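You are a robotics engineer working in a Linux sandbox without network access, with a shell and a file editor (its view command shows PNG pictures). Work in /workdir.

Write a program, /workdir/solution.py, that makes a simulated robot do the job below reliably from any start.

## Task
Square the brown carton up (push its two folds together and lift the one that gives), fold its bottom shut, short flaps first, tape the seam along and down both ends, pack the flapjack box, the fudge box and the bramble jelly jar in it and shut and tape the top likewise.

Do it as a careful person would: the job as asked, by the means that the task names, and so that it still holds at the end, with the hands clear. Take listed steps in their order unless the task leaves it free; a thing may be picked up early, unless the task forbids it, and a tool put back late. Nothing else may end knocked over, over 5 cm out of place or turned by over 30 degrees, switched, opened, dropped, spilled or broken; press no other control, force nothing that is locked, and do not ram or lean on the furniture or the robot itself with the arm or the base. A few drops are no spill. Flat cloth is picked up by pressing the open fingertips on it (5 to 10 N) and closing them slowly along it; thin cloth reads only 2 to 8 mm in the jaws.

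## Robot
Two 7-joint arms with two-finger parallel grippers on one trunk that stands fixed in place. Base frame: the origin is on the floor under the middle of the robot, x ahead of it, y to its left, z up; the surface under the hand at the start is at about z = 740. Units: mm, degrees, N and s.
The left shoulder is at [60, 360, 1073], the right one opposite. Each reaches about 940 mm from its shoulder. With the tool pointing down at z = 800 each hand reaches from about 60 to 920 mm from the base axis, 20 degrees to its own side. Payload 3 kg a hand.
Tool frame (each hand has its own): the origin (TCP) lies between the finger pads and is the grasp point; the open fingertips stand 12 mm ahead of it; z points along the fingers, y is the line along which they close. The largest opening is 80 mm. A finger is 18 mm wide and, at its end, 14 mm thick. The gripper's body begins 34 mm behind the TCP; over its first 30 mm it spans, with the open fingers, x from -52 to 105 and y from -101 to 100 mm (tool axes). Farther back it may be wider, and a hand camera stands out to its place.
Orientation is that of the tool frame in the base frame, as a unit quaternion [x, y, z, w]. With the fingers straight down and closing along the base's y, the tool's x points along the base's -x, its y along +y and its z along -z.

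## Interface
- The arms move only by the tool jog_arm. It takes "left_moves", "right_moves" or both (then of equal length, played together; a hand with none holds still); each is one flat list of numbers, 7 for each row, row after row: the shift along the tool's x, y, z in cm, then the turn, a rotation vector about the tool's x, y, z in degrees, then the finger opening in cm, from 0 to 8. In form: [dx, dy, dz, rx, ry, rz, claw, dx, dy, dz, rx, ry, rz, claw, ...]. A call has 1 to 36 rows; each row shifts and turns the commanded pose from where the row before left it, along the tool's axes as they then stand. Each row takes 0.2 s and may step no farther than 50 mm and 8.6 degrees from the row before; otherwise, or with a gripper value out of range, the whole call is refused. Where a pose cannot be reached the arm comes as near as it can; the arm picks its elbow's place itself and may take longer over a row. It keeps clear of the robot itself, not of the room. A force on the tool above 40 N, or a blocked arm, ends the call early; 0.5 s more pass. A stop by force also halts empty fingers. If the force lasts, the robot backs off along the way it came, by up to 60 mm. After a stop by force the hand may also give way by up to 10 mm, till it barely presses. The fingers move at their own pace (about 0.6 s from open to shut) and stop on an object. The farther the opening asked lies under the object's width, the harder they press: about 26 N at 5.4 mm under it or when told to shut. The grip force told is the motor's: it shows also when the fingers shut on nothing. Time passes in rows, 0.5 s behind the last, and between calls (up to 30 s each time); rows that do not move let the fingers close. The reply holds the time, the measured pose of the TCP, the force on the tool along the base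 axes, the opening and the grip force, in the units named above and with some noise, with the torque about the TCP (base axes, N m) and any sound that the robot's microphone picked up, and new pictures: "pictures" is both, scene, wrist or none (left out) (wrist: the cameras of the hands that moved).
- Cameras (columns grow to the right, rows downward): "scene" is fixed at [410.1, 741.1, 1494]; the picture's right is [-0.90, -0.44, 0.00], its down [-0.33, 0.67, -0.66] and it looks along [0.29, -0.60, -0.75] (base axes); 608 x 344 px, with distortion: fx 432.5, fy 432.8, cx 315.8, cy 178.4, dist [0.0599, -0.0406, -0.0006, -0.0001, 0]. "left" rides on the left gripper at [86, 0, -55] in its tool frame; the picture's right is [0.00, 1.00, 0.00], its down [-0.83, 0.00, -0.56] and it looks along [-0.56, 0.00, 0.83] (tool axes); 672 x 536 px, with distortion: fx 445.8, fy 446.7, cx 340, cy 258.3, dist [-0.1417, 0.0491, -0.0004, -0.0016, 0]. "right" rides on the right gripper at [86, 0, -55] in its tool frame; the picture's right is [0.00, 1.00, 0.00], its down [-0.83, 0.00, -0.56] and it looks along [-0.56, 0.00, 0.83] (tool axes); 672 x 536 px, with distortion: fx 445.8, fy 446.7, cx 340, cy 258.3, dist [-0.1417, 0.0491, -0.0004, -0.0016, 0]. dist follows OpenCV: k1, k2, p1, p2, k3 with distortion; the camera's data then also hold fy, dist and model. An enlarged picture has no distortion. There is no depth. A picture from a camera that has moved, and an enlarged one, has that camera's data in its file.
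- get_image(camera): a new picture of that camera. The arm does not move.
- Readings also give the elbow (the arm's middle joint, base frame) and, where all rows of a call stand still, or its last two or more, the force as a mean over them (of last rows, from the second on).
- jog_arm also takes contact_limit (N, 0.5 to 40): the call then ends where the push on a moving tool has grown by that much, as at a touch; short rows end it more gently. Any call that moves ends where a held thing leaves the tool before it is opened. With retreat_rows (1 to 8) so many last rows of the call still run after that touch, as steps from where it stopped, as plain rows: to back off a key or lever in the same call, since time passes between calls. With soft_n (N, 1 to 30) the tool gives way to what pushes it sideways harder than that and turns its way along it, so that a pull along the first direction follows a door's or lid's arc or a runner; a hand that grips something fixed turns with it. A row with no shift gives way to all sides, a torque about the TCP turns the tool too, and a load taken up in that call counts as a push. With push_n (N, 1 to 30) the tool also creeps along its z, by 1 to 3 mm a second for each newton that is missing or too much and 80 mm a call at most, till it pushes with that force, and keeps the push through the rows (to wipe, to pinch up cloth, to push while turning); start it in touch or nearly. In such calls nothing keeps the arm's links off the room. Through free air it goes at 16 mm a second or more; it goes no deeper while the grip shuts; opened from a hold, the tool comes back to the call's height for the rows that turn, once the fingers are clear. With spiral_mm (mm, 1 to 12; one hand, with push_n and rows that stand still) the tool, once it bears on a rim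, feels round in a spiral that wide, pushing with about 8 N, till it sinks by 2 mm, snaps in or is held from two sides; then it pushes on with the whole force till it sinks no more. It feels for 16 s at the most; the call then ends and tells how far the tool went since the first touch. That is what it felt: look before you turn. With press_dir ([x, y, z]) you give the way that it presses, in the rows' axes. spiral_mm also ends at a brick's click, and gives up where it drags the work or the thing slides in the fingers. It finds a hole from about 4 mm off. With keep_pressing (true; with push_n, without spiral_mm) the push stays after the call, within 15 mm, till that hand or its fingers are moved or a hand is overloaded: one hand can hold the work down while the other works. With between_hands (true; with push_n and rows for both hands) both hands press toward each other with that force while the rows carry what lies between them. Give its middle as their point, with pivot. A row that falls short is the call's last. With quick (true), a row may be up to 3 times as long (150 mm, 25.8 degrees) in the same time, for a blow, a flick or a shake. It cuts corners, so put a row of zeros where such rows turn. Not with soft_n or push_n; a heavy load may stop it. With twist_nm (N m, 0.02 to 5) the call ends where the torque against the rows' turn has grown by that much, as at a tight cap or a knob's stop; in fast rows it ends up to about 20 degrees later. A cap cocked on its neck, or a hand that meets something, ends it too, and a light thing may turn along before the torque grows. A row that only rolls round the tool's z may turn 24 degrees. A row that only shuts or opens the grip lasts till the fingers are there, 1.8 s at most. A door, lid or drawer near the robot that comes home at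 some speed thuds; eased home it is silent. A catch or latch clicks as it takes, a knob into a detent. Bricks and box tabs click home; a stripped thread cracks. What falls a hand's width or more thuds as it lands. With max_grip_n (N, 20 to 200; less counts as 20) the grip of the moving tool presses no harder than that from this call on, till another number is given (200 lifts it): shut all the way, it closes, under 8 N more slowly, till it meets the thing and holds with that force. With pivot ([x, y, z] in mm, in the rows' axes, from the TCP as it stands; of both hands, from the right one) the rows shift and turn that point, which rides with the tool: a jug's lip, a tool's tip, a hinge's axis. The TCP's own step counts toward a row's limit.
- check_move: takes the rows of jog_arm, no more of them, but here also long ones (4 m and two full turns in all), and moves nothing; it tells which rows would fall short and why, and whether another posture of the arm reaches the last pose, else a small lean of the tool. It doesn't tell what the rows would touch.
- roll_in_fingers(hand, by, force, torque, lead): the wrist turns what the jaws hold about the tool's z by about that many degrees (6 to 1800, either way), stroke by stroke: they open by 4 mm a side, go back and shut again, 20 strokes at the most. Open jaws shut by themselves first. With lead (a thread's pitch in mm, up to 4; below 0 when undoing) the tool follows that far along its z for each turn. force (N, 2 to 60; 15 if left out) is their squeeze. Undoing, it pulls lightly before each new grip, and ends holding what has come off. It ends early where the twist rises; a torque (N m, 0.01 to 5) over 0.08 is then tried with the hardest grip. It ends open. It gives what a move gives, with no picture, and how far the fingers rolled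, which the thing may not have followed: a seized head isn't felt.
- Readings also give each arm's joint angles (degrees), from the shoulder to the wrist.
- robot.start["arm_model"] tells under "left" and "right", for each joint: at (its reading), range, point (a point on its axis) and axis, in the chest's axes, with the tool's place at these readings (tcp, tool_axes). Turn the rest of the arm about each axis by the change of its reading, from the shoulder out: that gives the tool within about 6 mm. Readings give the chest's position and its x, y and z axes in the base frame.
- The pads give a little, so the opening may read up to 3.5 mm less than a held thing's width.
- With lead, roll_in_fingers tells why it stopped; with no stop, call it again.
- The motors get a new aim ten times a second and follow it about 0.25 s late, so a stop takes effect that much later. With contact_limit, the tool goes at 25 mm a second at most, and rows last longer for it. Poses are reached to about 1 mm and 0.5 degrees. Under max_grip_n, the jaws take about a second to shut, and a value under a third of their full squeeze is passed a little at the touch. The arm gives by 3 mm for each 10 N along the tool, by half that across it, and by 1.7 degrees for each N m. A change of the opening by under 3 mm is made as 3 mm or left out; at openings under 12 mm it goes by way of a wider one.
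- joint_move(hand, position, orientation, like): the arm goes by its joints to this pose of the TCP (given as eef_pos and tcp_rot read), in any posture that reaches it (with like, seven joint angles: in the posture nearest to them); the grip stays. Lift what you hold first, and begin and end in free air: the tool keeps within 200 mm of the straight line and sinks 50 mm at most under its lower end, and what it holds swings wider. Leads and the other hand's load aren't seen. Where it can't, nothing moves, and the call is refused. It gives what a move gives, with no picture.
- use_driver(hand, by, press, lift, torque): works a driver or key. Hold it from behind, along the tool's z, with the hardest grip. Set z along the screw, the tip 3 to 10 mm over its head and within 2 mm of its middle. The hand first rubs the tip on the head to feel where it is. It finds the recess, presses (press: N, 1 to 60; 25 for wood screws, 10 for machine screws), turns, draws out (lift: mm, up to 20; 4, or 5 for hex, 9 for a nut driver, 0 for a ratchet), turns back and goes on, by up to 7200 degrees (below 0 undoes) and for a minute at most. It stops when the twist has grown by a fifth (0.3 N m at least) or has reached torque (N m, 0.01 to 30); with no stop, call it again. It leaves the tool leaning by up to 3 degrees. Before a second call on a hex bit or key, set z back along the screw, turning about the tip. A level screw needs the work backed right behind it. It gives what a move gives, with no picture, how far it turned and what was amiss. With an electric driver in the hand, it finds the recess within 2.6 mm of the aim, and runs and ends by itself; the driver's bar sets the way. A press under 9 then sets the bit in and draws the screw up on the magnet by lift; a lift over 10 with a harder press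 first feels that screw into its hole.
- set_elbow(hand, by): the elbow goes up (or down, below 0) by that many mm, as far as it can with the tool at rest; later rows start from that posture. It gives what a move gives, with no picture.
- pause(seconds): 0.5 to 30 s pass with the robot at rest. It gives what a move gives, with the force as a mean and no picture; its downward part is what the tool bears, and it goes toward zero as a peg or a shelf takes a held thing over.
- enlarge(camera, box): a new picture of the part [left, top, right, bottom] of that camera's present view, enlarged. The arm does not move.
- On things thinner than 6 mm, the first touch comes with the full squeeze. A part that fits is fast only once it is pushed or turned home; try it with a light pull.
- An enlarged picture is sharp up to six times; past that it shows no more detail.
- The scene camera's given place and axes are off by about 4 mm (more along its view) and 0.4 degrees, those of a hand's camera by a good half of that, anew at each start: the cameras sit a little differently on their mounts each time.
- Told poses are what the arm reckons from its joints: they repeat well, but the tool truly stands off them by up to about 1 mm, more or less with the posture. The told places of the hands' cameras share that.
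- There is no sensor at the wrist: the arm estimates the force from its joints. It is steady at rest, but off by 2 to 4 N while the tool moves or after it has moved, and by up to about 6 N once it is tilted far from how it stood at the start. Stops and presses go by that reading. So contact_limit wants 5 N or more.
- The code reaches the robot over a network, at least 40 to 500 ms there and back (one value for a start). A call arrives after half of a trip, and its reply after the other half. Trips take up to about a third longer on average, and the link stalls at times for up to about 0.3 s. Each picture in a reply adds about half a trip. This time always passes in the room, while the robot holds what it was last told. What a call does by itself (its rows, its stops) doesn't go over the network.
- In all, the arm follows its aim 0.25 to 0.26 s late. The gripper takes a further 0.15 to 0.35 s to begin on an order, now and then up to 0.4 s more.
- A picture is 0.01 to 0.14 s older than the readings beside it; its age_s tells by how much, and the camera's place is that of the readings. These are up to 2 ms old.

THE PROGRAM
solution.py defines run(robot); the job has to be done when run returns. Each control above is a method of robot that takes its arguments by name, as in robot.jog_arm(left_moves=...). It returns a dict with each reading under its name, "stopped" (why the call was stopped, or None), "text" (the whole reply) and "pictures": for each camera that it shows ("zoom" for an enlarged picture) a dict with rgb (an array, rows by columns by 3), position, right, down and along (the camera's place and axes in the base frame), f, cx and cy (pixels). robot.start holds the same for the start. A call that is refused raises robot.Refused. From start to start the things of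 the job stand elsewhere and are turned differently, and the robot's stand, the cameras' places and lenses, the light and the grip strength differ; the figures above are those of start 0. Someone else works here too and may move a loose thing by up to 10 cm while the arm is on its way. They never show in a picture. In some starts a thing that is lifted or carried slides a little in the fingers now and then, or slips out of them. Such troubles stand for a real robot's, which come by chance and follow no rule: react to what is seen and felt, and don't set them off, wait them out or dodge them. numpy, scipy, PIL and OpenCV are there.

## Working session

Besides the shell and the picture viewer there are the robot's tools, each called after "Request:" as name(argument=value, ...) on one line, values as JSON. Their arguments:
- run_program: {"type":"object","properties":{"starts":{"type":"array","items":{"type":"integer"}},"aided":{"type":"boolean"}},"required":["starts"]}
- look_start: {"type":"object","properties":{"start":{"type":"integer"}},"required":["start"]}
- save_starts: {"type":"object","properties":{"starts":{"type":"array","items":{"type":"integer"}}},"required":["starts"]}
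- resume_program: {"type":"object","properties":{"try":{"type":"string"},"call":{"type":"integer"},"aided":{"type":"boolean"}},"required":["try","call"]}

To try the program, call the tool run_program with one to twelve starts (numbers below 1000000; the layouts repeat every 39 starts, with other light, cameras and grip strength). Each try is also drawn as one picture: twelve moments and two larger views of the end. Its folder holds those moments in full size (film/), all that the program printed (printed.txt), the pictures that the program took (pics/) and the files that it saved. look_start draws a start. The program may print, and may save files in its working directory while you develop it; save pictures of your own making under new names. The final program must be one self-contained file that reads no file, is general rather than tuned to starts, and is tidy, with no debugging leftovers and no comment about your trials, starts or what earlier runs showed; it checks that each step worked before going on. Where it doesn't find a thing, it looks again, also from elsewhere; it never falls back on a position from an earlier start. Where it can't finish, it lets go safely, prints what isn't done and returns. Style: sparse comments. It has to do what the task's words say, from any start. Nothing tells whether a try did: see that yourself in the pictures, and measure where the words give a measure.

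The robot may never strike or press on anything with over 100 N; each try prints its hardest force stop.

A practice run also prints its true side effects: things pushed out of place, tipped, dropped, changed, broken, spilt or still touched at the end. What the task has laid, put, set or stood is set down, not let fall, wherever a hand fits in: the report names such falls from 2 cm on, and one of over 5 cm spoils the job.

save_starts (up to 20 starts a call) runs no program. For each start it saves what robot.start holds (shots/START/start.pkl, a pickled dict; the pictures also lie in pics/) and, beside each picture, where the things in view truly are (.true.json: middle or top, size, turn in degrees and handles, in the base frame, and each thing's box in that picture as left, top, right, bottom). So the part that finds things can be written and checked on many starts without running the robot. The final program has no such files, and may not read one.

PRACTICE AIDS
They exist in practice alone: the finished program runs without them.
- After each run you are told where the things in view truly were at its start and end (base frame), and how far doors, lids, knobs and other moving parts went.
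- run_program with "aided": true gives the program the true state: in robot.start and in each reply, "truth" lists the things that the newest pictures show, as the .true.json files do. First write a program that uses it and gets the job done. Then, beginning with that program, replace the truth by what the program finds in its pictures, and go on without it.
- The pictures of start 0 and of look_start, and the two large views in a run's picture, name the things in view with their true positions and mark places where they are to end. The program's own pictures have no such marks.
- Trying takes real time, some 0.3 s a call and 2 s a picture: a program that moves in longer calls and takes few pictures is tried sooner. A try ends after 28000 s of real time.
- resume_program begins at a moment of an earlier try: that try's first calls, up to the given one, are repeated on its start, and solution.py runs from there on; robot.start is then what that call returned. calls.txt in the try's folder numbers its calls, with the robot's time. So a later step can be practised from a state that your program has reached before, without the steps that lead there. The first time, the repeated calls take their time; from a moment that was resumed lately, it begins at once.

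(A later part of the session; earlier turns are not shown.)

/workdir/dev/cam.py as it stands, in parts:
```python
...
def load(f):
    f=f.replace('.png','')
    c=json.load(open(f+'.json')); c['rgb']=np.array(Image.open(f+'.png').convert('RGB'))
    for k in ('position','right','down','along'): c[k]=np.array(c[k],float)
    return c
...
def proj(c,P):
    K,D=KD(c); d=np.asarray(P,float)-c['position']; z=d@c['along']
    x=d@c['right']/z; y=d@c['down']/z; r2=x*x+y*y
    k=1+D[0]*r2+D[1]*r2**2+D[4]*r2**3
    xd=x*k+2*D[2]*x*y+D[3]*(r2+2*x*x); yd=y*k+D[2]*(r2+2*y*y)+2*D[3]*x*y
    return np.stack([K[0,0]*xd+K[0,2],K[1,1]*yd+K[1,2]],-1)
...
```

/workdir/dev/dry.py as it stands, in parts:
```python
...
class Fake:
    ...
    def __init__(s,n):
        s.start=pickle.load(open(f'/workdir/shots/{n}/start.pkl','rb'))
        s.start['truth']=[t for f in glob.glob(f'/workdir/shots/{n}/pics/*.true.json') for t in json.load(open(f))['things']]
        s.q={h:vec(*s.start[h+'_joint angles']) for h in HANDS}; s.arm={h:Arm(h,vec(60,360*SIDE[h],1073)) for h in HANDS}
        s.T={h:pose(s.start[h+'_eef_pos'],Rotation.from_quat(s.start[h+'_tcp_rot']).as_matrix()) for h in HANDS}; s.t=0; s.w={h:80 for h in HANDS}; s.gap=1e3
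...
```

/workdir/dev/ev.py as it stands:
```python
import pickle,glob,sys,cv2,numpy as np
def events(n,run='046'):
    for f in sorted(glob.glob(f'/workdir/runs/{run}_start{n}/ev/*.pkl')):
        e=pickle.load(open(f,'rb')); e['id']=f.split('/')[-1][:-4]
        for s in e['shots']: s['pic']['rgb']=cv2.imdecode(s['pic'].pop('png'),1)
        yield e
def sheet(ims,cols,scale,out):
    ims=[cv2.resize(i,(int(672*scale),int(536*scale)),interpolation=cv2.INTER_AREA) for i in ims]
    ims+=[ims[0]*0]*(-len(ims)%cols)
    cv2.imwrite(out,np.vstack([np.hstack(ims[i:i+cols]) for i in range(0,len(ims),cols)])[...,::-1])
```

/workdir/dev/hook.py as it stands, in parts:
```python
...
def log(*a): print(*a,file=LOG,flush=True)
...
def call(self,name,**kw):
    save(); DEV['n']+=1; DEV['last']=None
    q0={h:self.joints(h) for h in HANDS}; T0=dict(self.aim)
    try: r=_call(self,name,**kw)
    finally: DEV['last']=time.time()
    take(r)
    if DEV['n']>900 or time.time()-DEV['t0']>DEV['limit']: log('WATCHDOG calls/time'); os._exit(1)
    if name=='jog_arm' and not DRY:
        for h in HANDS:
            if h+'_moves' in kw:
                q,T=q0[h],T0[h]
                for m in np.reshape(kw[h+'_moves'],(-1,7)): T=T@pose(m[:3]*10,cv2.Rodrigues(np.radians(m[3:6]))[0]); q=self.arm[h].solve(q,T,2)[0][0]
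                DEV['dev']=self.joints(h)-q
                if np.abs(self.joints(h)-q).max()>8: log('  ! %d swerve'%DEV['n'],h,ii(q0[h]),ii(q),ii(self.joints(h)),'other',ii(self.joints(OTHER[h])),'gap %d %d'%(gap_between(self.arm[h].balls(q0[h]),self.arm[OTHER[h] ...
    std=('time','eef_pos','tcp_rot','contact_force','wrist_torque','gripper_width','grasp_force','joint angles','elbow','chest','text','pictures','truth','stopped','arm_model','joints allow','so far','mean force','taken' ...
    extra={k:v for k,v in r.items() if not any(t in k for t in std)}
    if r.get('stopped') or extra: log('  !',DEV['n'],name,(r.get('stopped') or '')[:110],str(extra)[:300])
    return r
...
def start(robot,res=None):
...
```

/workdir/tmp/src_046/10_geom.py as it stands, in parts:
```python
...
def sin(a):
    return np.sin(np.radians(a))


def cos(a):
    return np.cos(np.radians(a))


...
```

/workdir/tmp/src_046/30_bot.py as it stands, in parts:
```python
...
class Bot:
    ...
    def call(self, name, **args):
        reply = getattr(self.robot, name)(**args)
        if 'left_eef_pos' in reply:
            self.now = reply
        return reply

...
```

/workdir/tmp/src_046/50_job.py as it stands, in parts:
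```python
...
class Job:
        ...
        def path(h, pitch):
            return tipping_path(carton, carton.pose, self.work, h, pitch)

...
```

View /workdir/tmp/m.png

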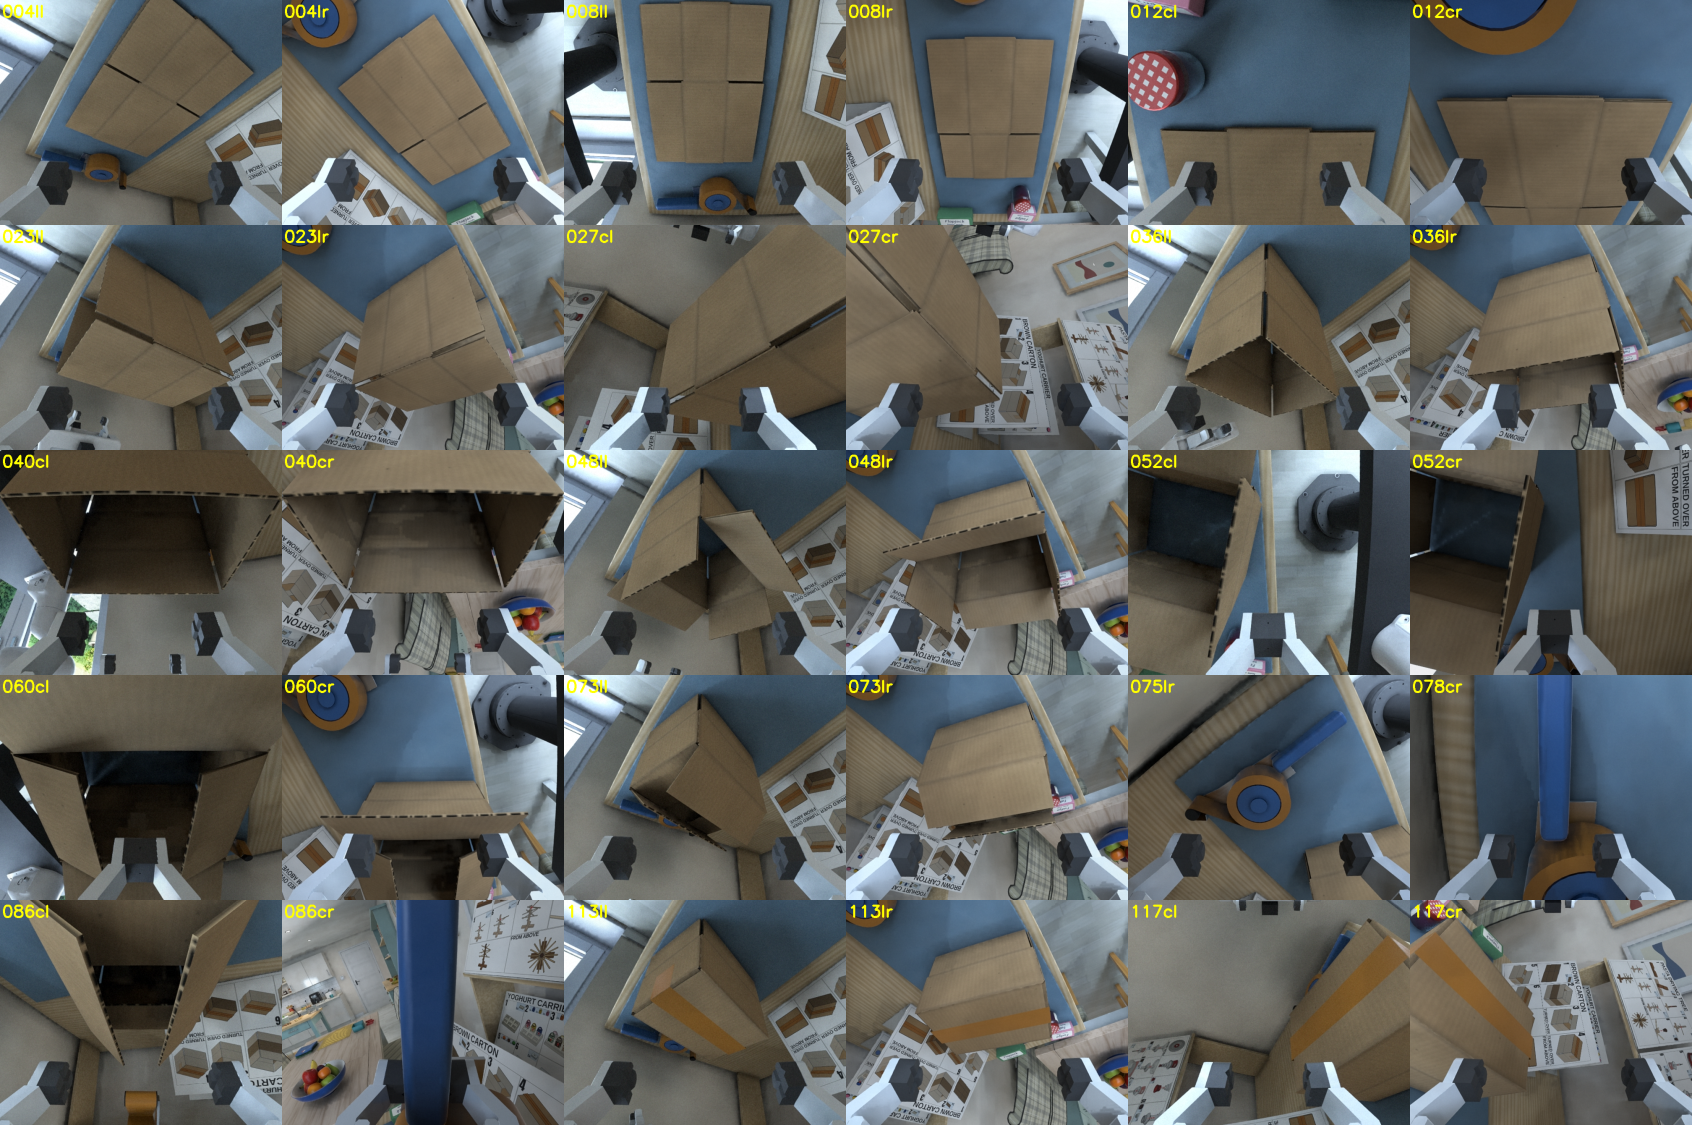

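View /workdir/tmp/m2.png

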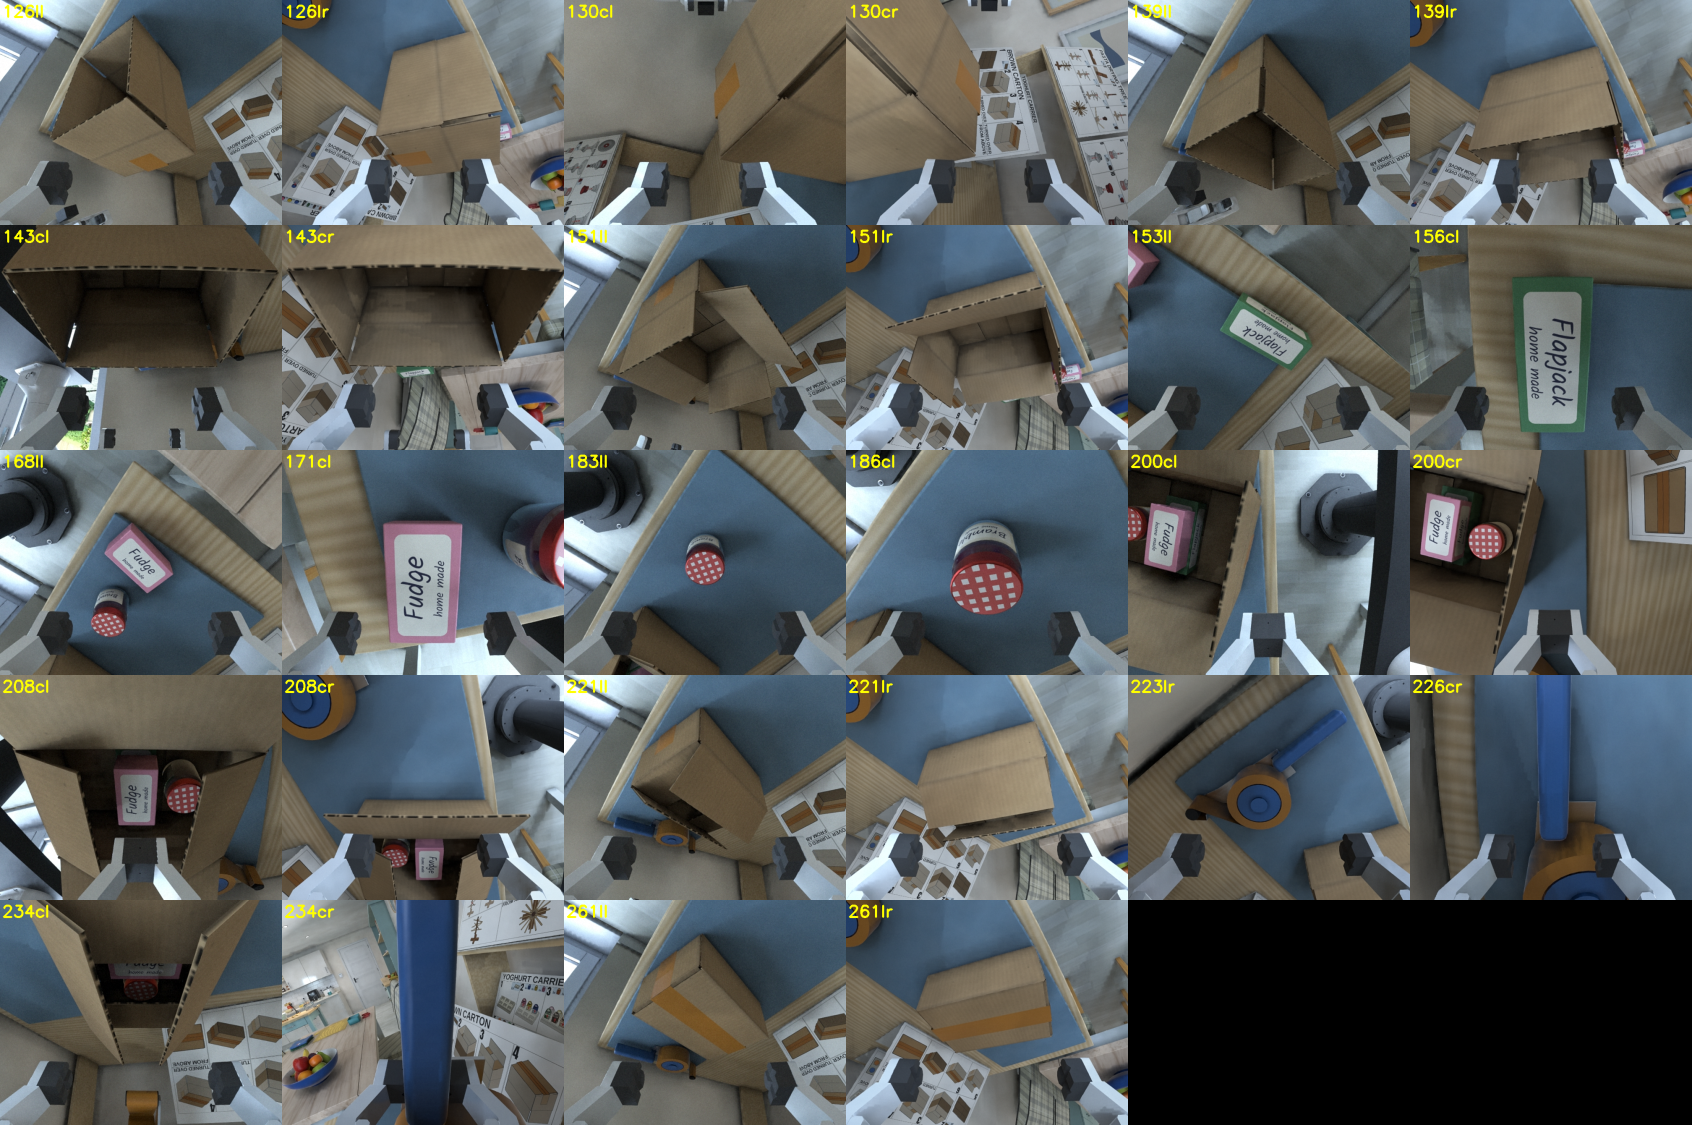

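```bash
cd /workdir; python3 - <<'E'
import cv2,numpy as np,pickle
ims=[]
for n in range(39):
    s=pickle.load(open(f'shots/{n}/start.pkl','rb'))
    p=s['pictures']; row=[]
    for k in ('scene','left','right'):
        im=p[k]['rgb']; im=cv2.resize(im,(int(im.shape[1]*120/im.shape[0]),120),interpolation=cv2.INTER_AREA); row.append(im)
    r=np.hstack(row); r=np.pad(r,((0,2),(0,540-r.shape[1]),(0,0))); cv2.putText(r,str(n),(3,20),0,.7,(255,255,0),2); ims.append(r)
    if n<3: print({k:(v['rgb'].shape,v.get('model'),v.get('dist')) for k,v in p.items()}, s['left_eef_pos'],s['right_eef_pos'])
cv2.imwrite('tmp/m.png',np.vstack([np.hstack(ims[i:i+3]) for i in range(0,39,3)])[...,::-1])
import collections
print(collections.Counter((k,v.get('model'),v['rgb'].shape,len(v.get('dist',[]))) for n in range(39) for k,v in pickle.load(open(f'shots/{n}/start.pkl','rb'))['pictures'].items()))
E
```

```text
{'scene': ((344, 608, 3), 'radial', array([ 0.0599, -0.0406, -0.0006, -0.0001,  0.    ])), 'right': ((536, 672, 3), 'radial', array([-0.1417,  0.0491, -0.0004, -0.0016,  0.    ])), 'left': ((536, 672, 3), 'radial', array([-0.1417,  0.0491, -0.0004, -0.0016,  0.    ]))} [422.5, 346.3, 1044.3] [484.0, 12.0, 1053.1]
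{'scene': ((344, 608, 3), 'radial', array([ 0.0599, -0.0406, -0.0006, -0.0001,  0.    ])), 'right': ((536, 672, 3), 'radial', array([-0.1417,  0.0491, -0.0004, -0.0016,  0.    ])), 'left': ((536, 672, 3), 'radial', array([-0.1417,  0.0491, -0.0004, -0.0016,  0.    ]))} [459.0, 464.9, 1071.1] [482.7, -46.5, 1019.0]
{'scene': ((344, 608, 3), 'radial', array([ 0.0599, -0.0406, -0.0006, -0.0001,  0.    ])), 'right': ((536, 672, 3), 'radial', array([-0.1417,  0.0491, -0.0004, -0.0016,  0.    ])), 'left': ((536, 672, 3), 'radial', array([-0.1417,  0.0491, -0.0004, -0.0016,  0.    ]))} [400.0, 345.0, 1028.1] [407.5, -49.6, 1096.7]
Counter({('scene', 'radial', (344, 608, 3), 5): 39, ('right', 'radial', (536, 672, 3), 5): 39, ('left', 'radial', (536, 672, 3), 5): 39})
```

View /workdir/tmp/m.png

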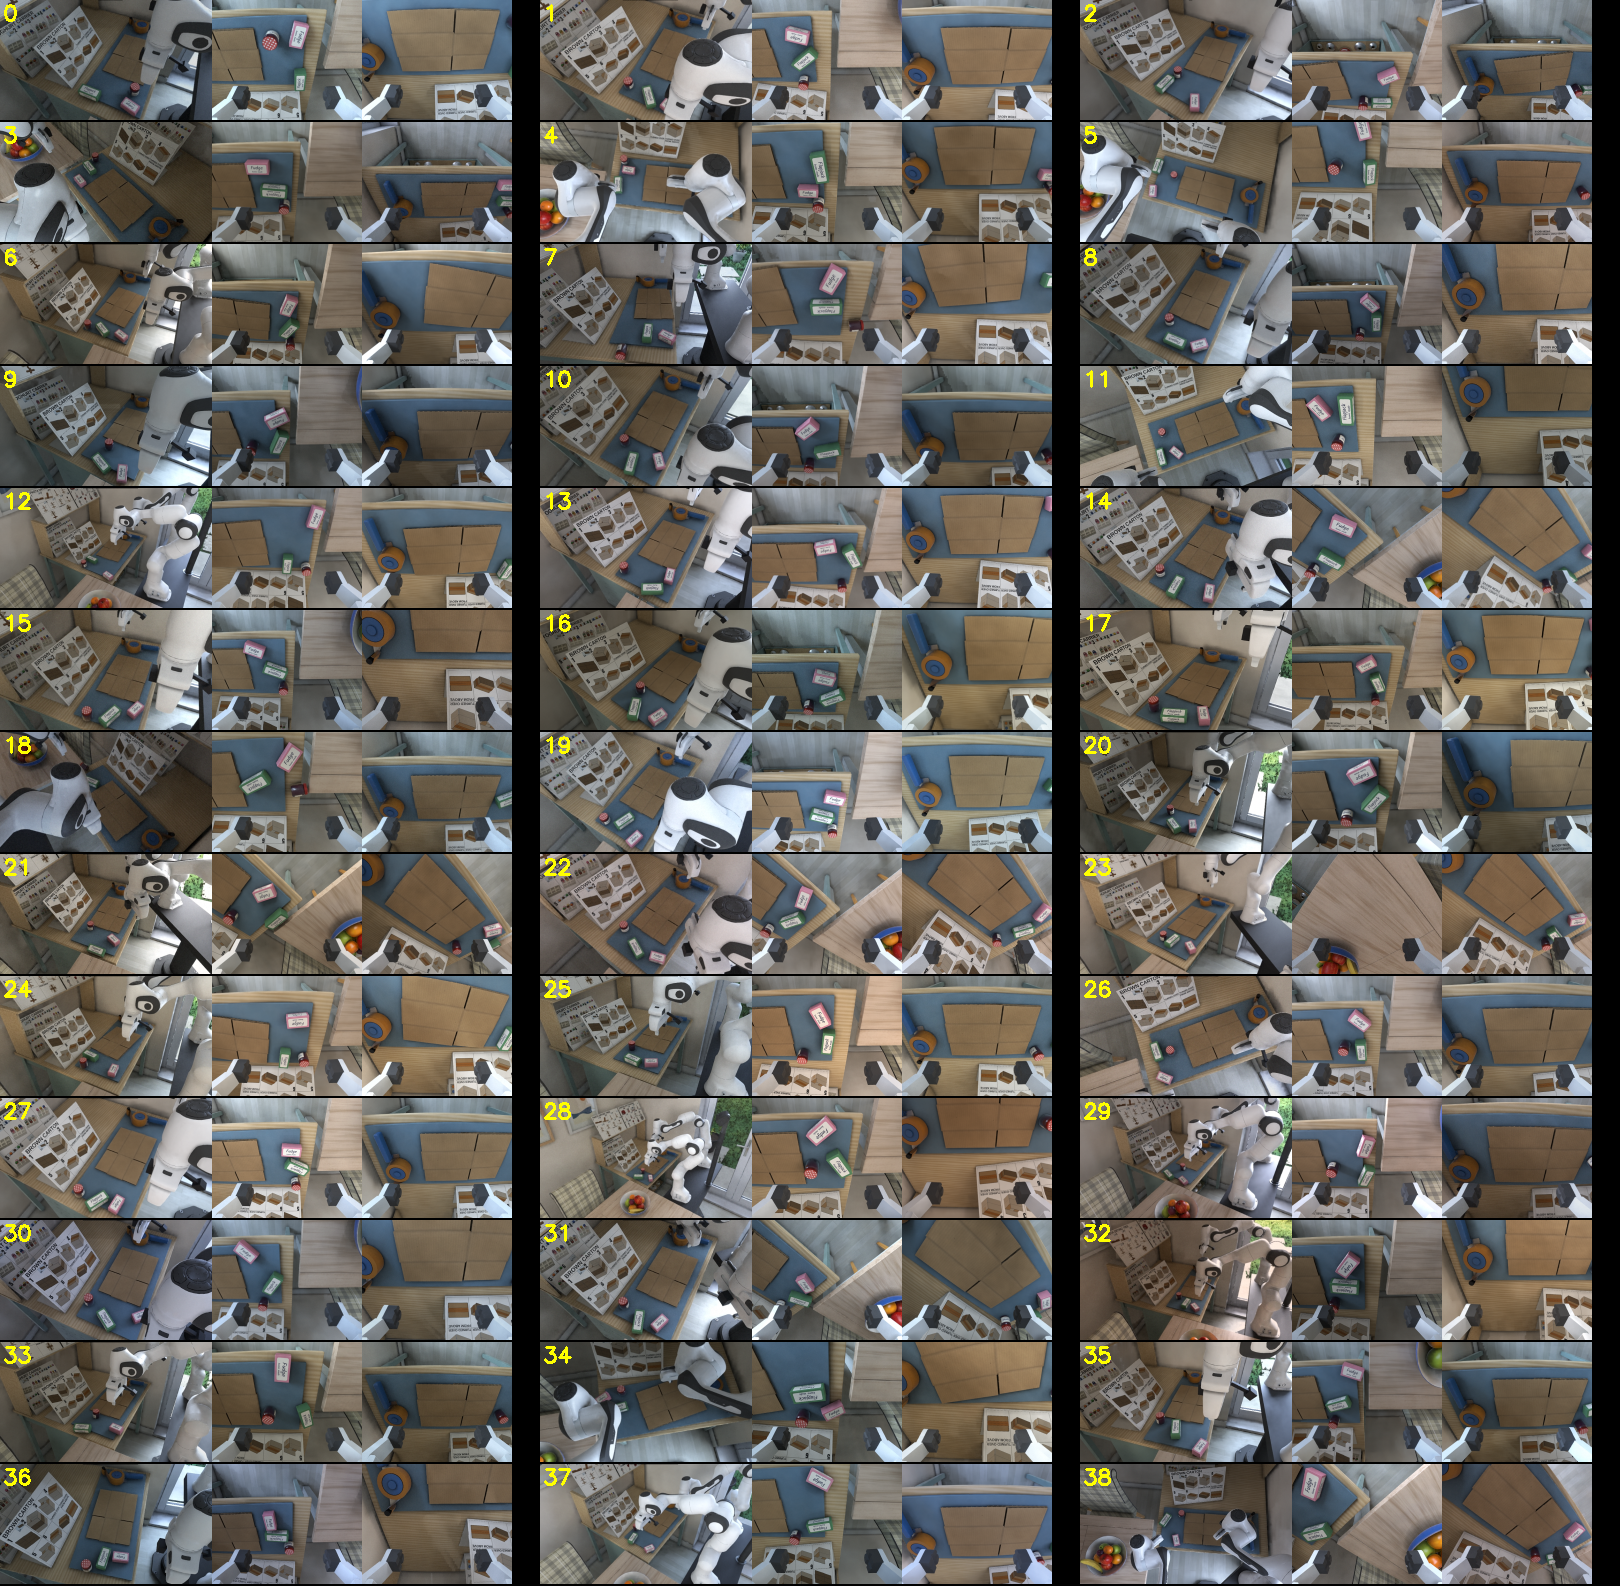

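```bash
cd /workdir; python3 - <<'E'
import cv2,numpy as np,pickle,json,glob,sys
sys.path.insert(0,'dev'); from cam import *
out={}
def tr(n):
    T={}
    for f in glob.glob(f'shots/{n}/pics/*.true.json'):
        for a in json.load(open(f))['things']: T[a['name']]=a
    return T
def R(a): a=np.radians(a); return np.array([[np.cos(a),-np.sin(a),0],[np.sin(a),np.cos(a),0],[0,0,1]])
for n in range(39):
    T=tr(n); s=pickle.load(open(f'shots/{n}/start.pkl','rb'))
    if n==0: print(T.keys())
    print(n,[(k[:3],T[k].get('tilt'),round(T[k]['centre'][2])) for k in ('flapjack box','fudge box','bramble jelly jar') if k in T and T[k].get('tilt',0)>.5],end=' ')
    for cam in ('left','right'):
        c=s['pictures'][cam]; im=cv2.GaussianBlur(c['rgb'].astype(np.float32),(0,0),1)
        def samp(name,thing,pts):
            if thing not in T: return
            P=np.array(pts,float)@R(T[thing]['yaw']).T+T[thing]['centre']; uv=proj(c,P)
            ok=(uv[:,0]>5)&(uv[:,0]<667)&(uv[:,1]>5)&(uv[:,1]<360)&((P-c['position'])@c['along']>100)&(np.abs((P-c['position'])@c['right'])<.9*((P-c['position'])@c['along']))
            if ok.sum()>=2:
                v=np.median(im[uv[ok,1].astype(int),uv[ok,0].astype(int)],0)+4; out.setdefault(name,[]).append((np.log(v[0]/v[1]),np.log(v[2]/v[1]),v[1],n,cam=='left'))
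        samp('board','packing board',[(x,y,6) for x in range(-380,381,20) for y in (-160,160)])
        samp('wood','packing board',[(x,y,-6) for x in range(-380,381,20) for y in (190,200)])
        samp('carton','brown carton',[(x,y,5) for x in range(-100,101,20) for y in (-100,-70,0,70,100)])
        samp('green','flapjack box',[(x,y,20) for x in (-54,54) for y in (-15,0,15)]+[(x,y,20) for x in (-30,0,30) for y in (-22.5,22.5)])
        samp('pink','fudge box',[(x,y,18) for x in (-40,40) for y in (-15,0,15)]+[(x,y,18) for x in (-20,0,20) for y in (-22,22)])
        samp('orange','tape gun',[(35+44*np.cos(a),10+44*np.sin(a),24) for a in np.arange(0,6.2,.4)])
        samp('navy','tape gun',[(x,-17,15) for x in range(-140,-40,10)])
        samp('lid','bramble jelly jar',[(x,y,31) for x in range(-15,16,3) for y in range(-15,16,3)])
        for y in(-1,1):
            v=np.median(im[490:500,(60 if y<0 else 600):(70 if y<0 else 610)].reshape(-1,3),0)+4; out.setdefault('finger',[]).append((np.log(v[0]/v[1]),np.log(v[2]/v[1]),v[1],n,cam=='left'))
print()
img=np.full((900,900,3),255,np.uint8); cols=dict(board=(255,100,0),wood=(0,200,200),carton=(0,60,140),green=(0,180,0),pink=(255,0,255),orange=(0,140,255),navy=(150,0,0),lid=(0,0,255),finger=(90,90,90))
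for k,v in out.items():
    v=np.array(v); print(k,len(v),np.percentile(v[:,:3],[0,10,50,90,100],0).T.round(2).tolist())
    for a in v: cv2.circle(img,(int(450+a[0]*380),int(450-a[1]*380)),2,cols[k],-1)
cv2.line(img,(450,0),(450,900),(0,0,0)); cv2.line(img,(0,450),(900,450),(0,0,0)); cv2.imwrite('tmp/m.png',img)
E
```

```text
dict_keys(['brown carton', 'flapjack box', 'brown carton inside', 'fudge box', 'bramble jelly jar', 'brown carton back bottom flap', 'brown carton back wall', 'brown carton front bottom flap', 'packing board', 'brown carton left bottom flap', 'brown carton left wall', 'brown carton back top flap', 'brown carton front top flap', 'brown carton left top flap', 'blue tape gun'])
0 [] 1 [] 2 [] 3 [] 4 [] 5 [('fla', 19, 767)] 6 [] 7 [('bra', 91, 765)] 8 [] 9 [('fla', 15, 771), ('fud', 14, 769)] 10 [] 11 [] 12 [] 13 [] 14 [] 15 [] 16 [] 17 [] 18 [('fud', 12, 767), ('bra', 91, 766)] 19 [] 20 [] 21 [('fla', 19, 767)] 22 [] 23 [] 24 [] 25 [] 26 [] 27 [] 28 [] 29 [('fla', 13, 769), ('fud', 16, 767)] 30 [] 31 [] 32 [] 33 [('fla', 13, 769)] 34 [('fud', 14, 767)] 35 [] 36 [] 37 [] 38 [] 
board 73 [[-0.31, -0.28, -0.22, -0.16, 0.01], [-0.06, 0.08, 0.16, 0.21, 0.28], [66.43, 80.17, 94.67, 115.54, 138.47]]
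carton 76 [[0.1, 0.14, 0.19, 0.23, 0.29], [-0.36, -0.32, -0.27, -0.23, -0.17], [62.98, 79.42, 97.87, 120.43, 128.83]]
green 41 [[-0.53, -0.47, -0.42, -0.23, -0.03], [-0.34, -0.31, -0.27, -0.15, -0.11], [77.77, 88.58, 108.81, 135.54, 181.22]]
pink 46 [[0.0, 0.27, 0.35, 0.39, 0.44], [-0.05, 0.09, 0.16, 0.2, 0.26], [77.43, 94.14, 114.68, 146.02, 215.07]]
lid 18 [[0.0, 0.43, 0.51, 0.59, 0.64], [-0.09, -0.09, -0.01, 0.01, 0.03], [66.73, 73.38, 95.45, 103.45, 122.18]]
finger 156 [[-0.15, -0.11, -0.05, 0.01, 0.06], [-0.07, -0.02, 0.04, 0.11, 0.18], [92.73, 131.1, 170.23, 220.9, 258.89]]
wood 33 [[-0.13, 0.06, 0.14, 0.19, 0.21], [-0.32, -0.31, -0.23, -0.17, -0.06], [69.84, 85.79, 110.01, 130.36, 149.56]]
```

View /workdir/tmp/m.png

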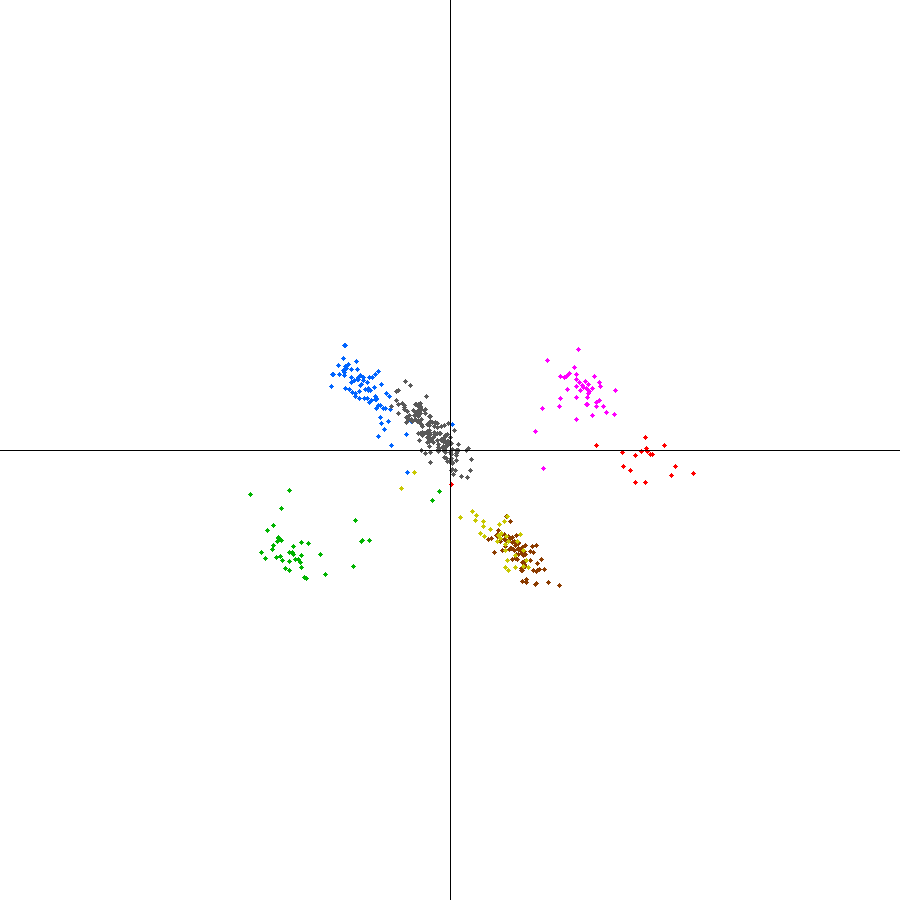

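```bash
cd /workdir; python3 - <<'E'
import sys; sys.path.insert(0,'dev')
from ev import *
ims=[]
for n in (0,7,28,31):
  for e in events(n):
    if (e['name']=='tape gun' and n in (0,31) and int(e['id'])<120) or (e['name'].startswith('bram') and n==28):
        for s in e['shots']: ims.append(s['pic']['rgb']); print(n,e['id'],e['name'],e['kind'])
sheet(ims[:6],3,.9,'tmp/m.png')
E
```

```text
0 075 tape gun locate
0 078 tape gun confirm
28 199 bramble jelly jar locate
28 202 bramble jelly jar confirm
31 101 tape gun locate
31 104 tape gun confirm
```

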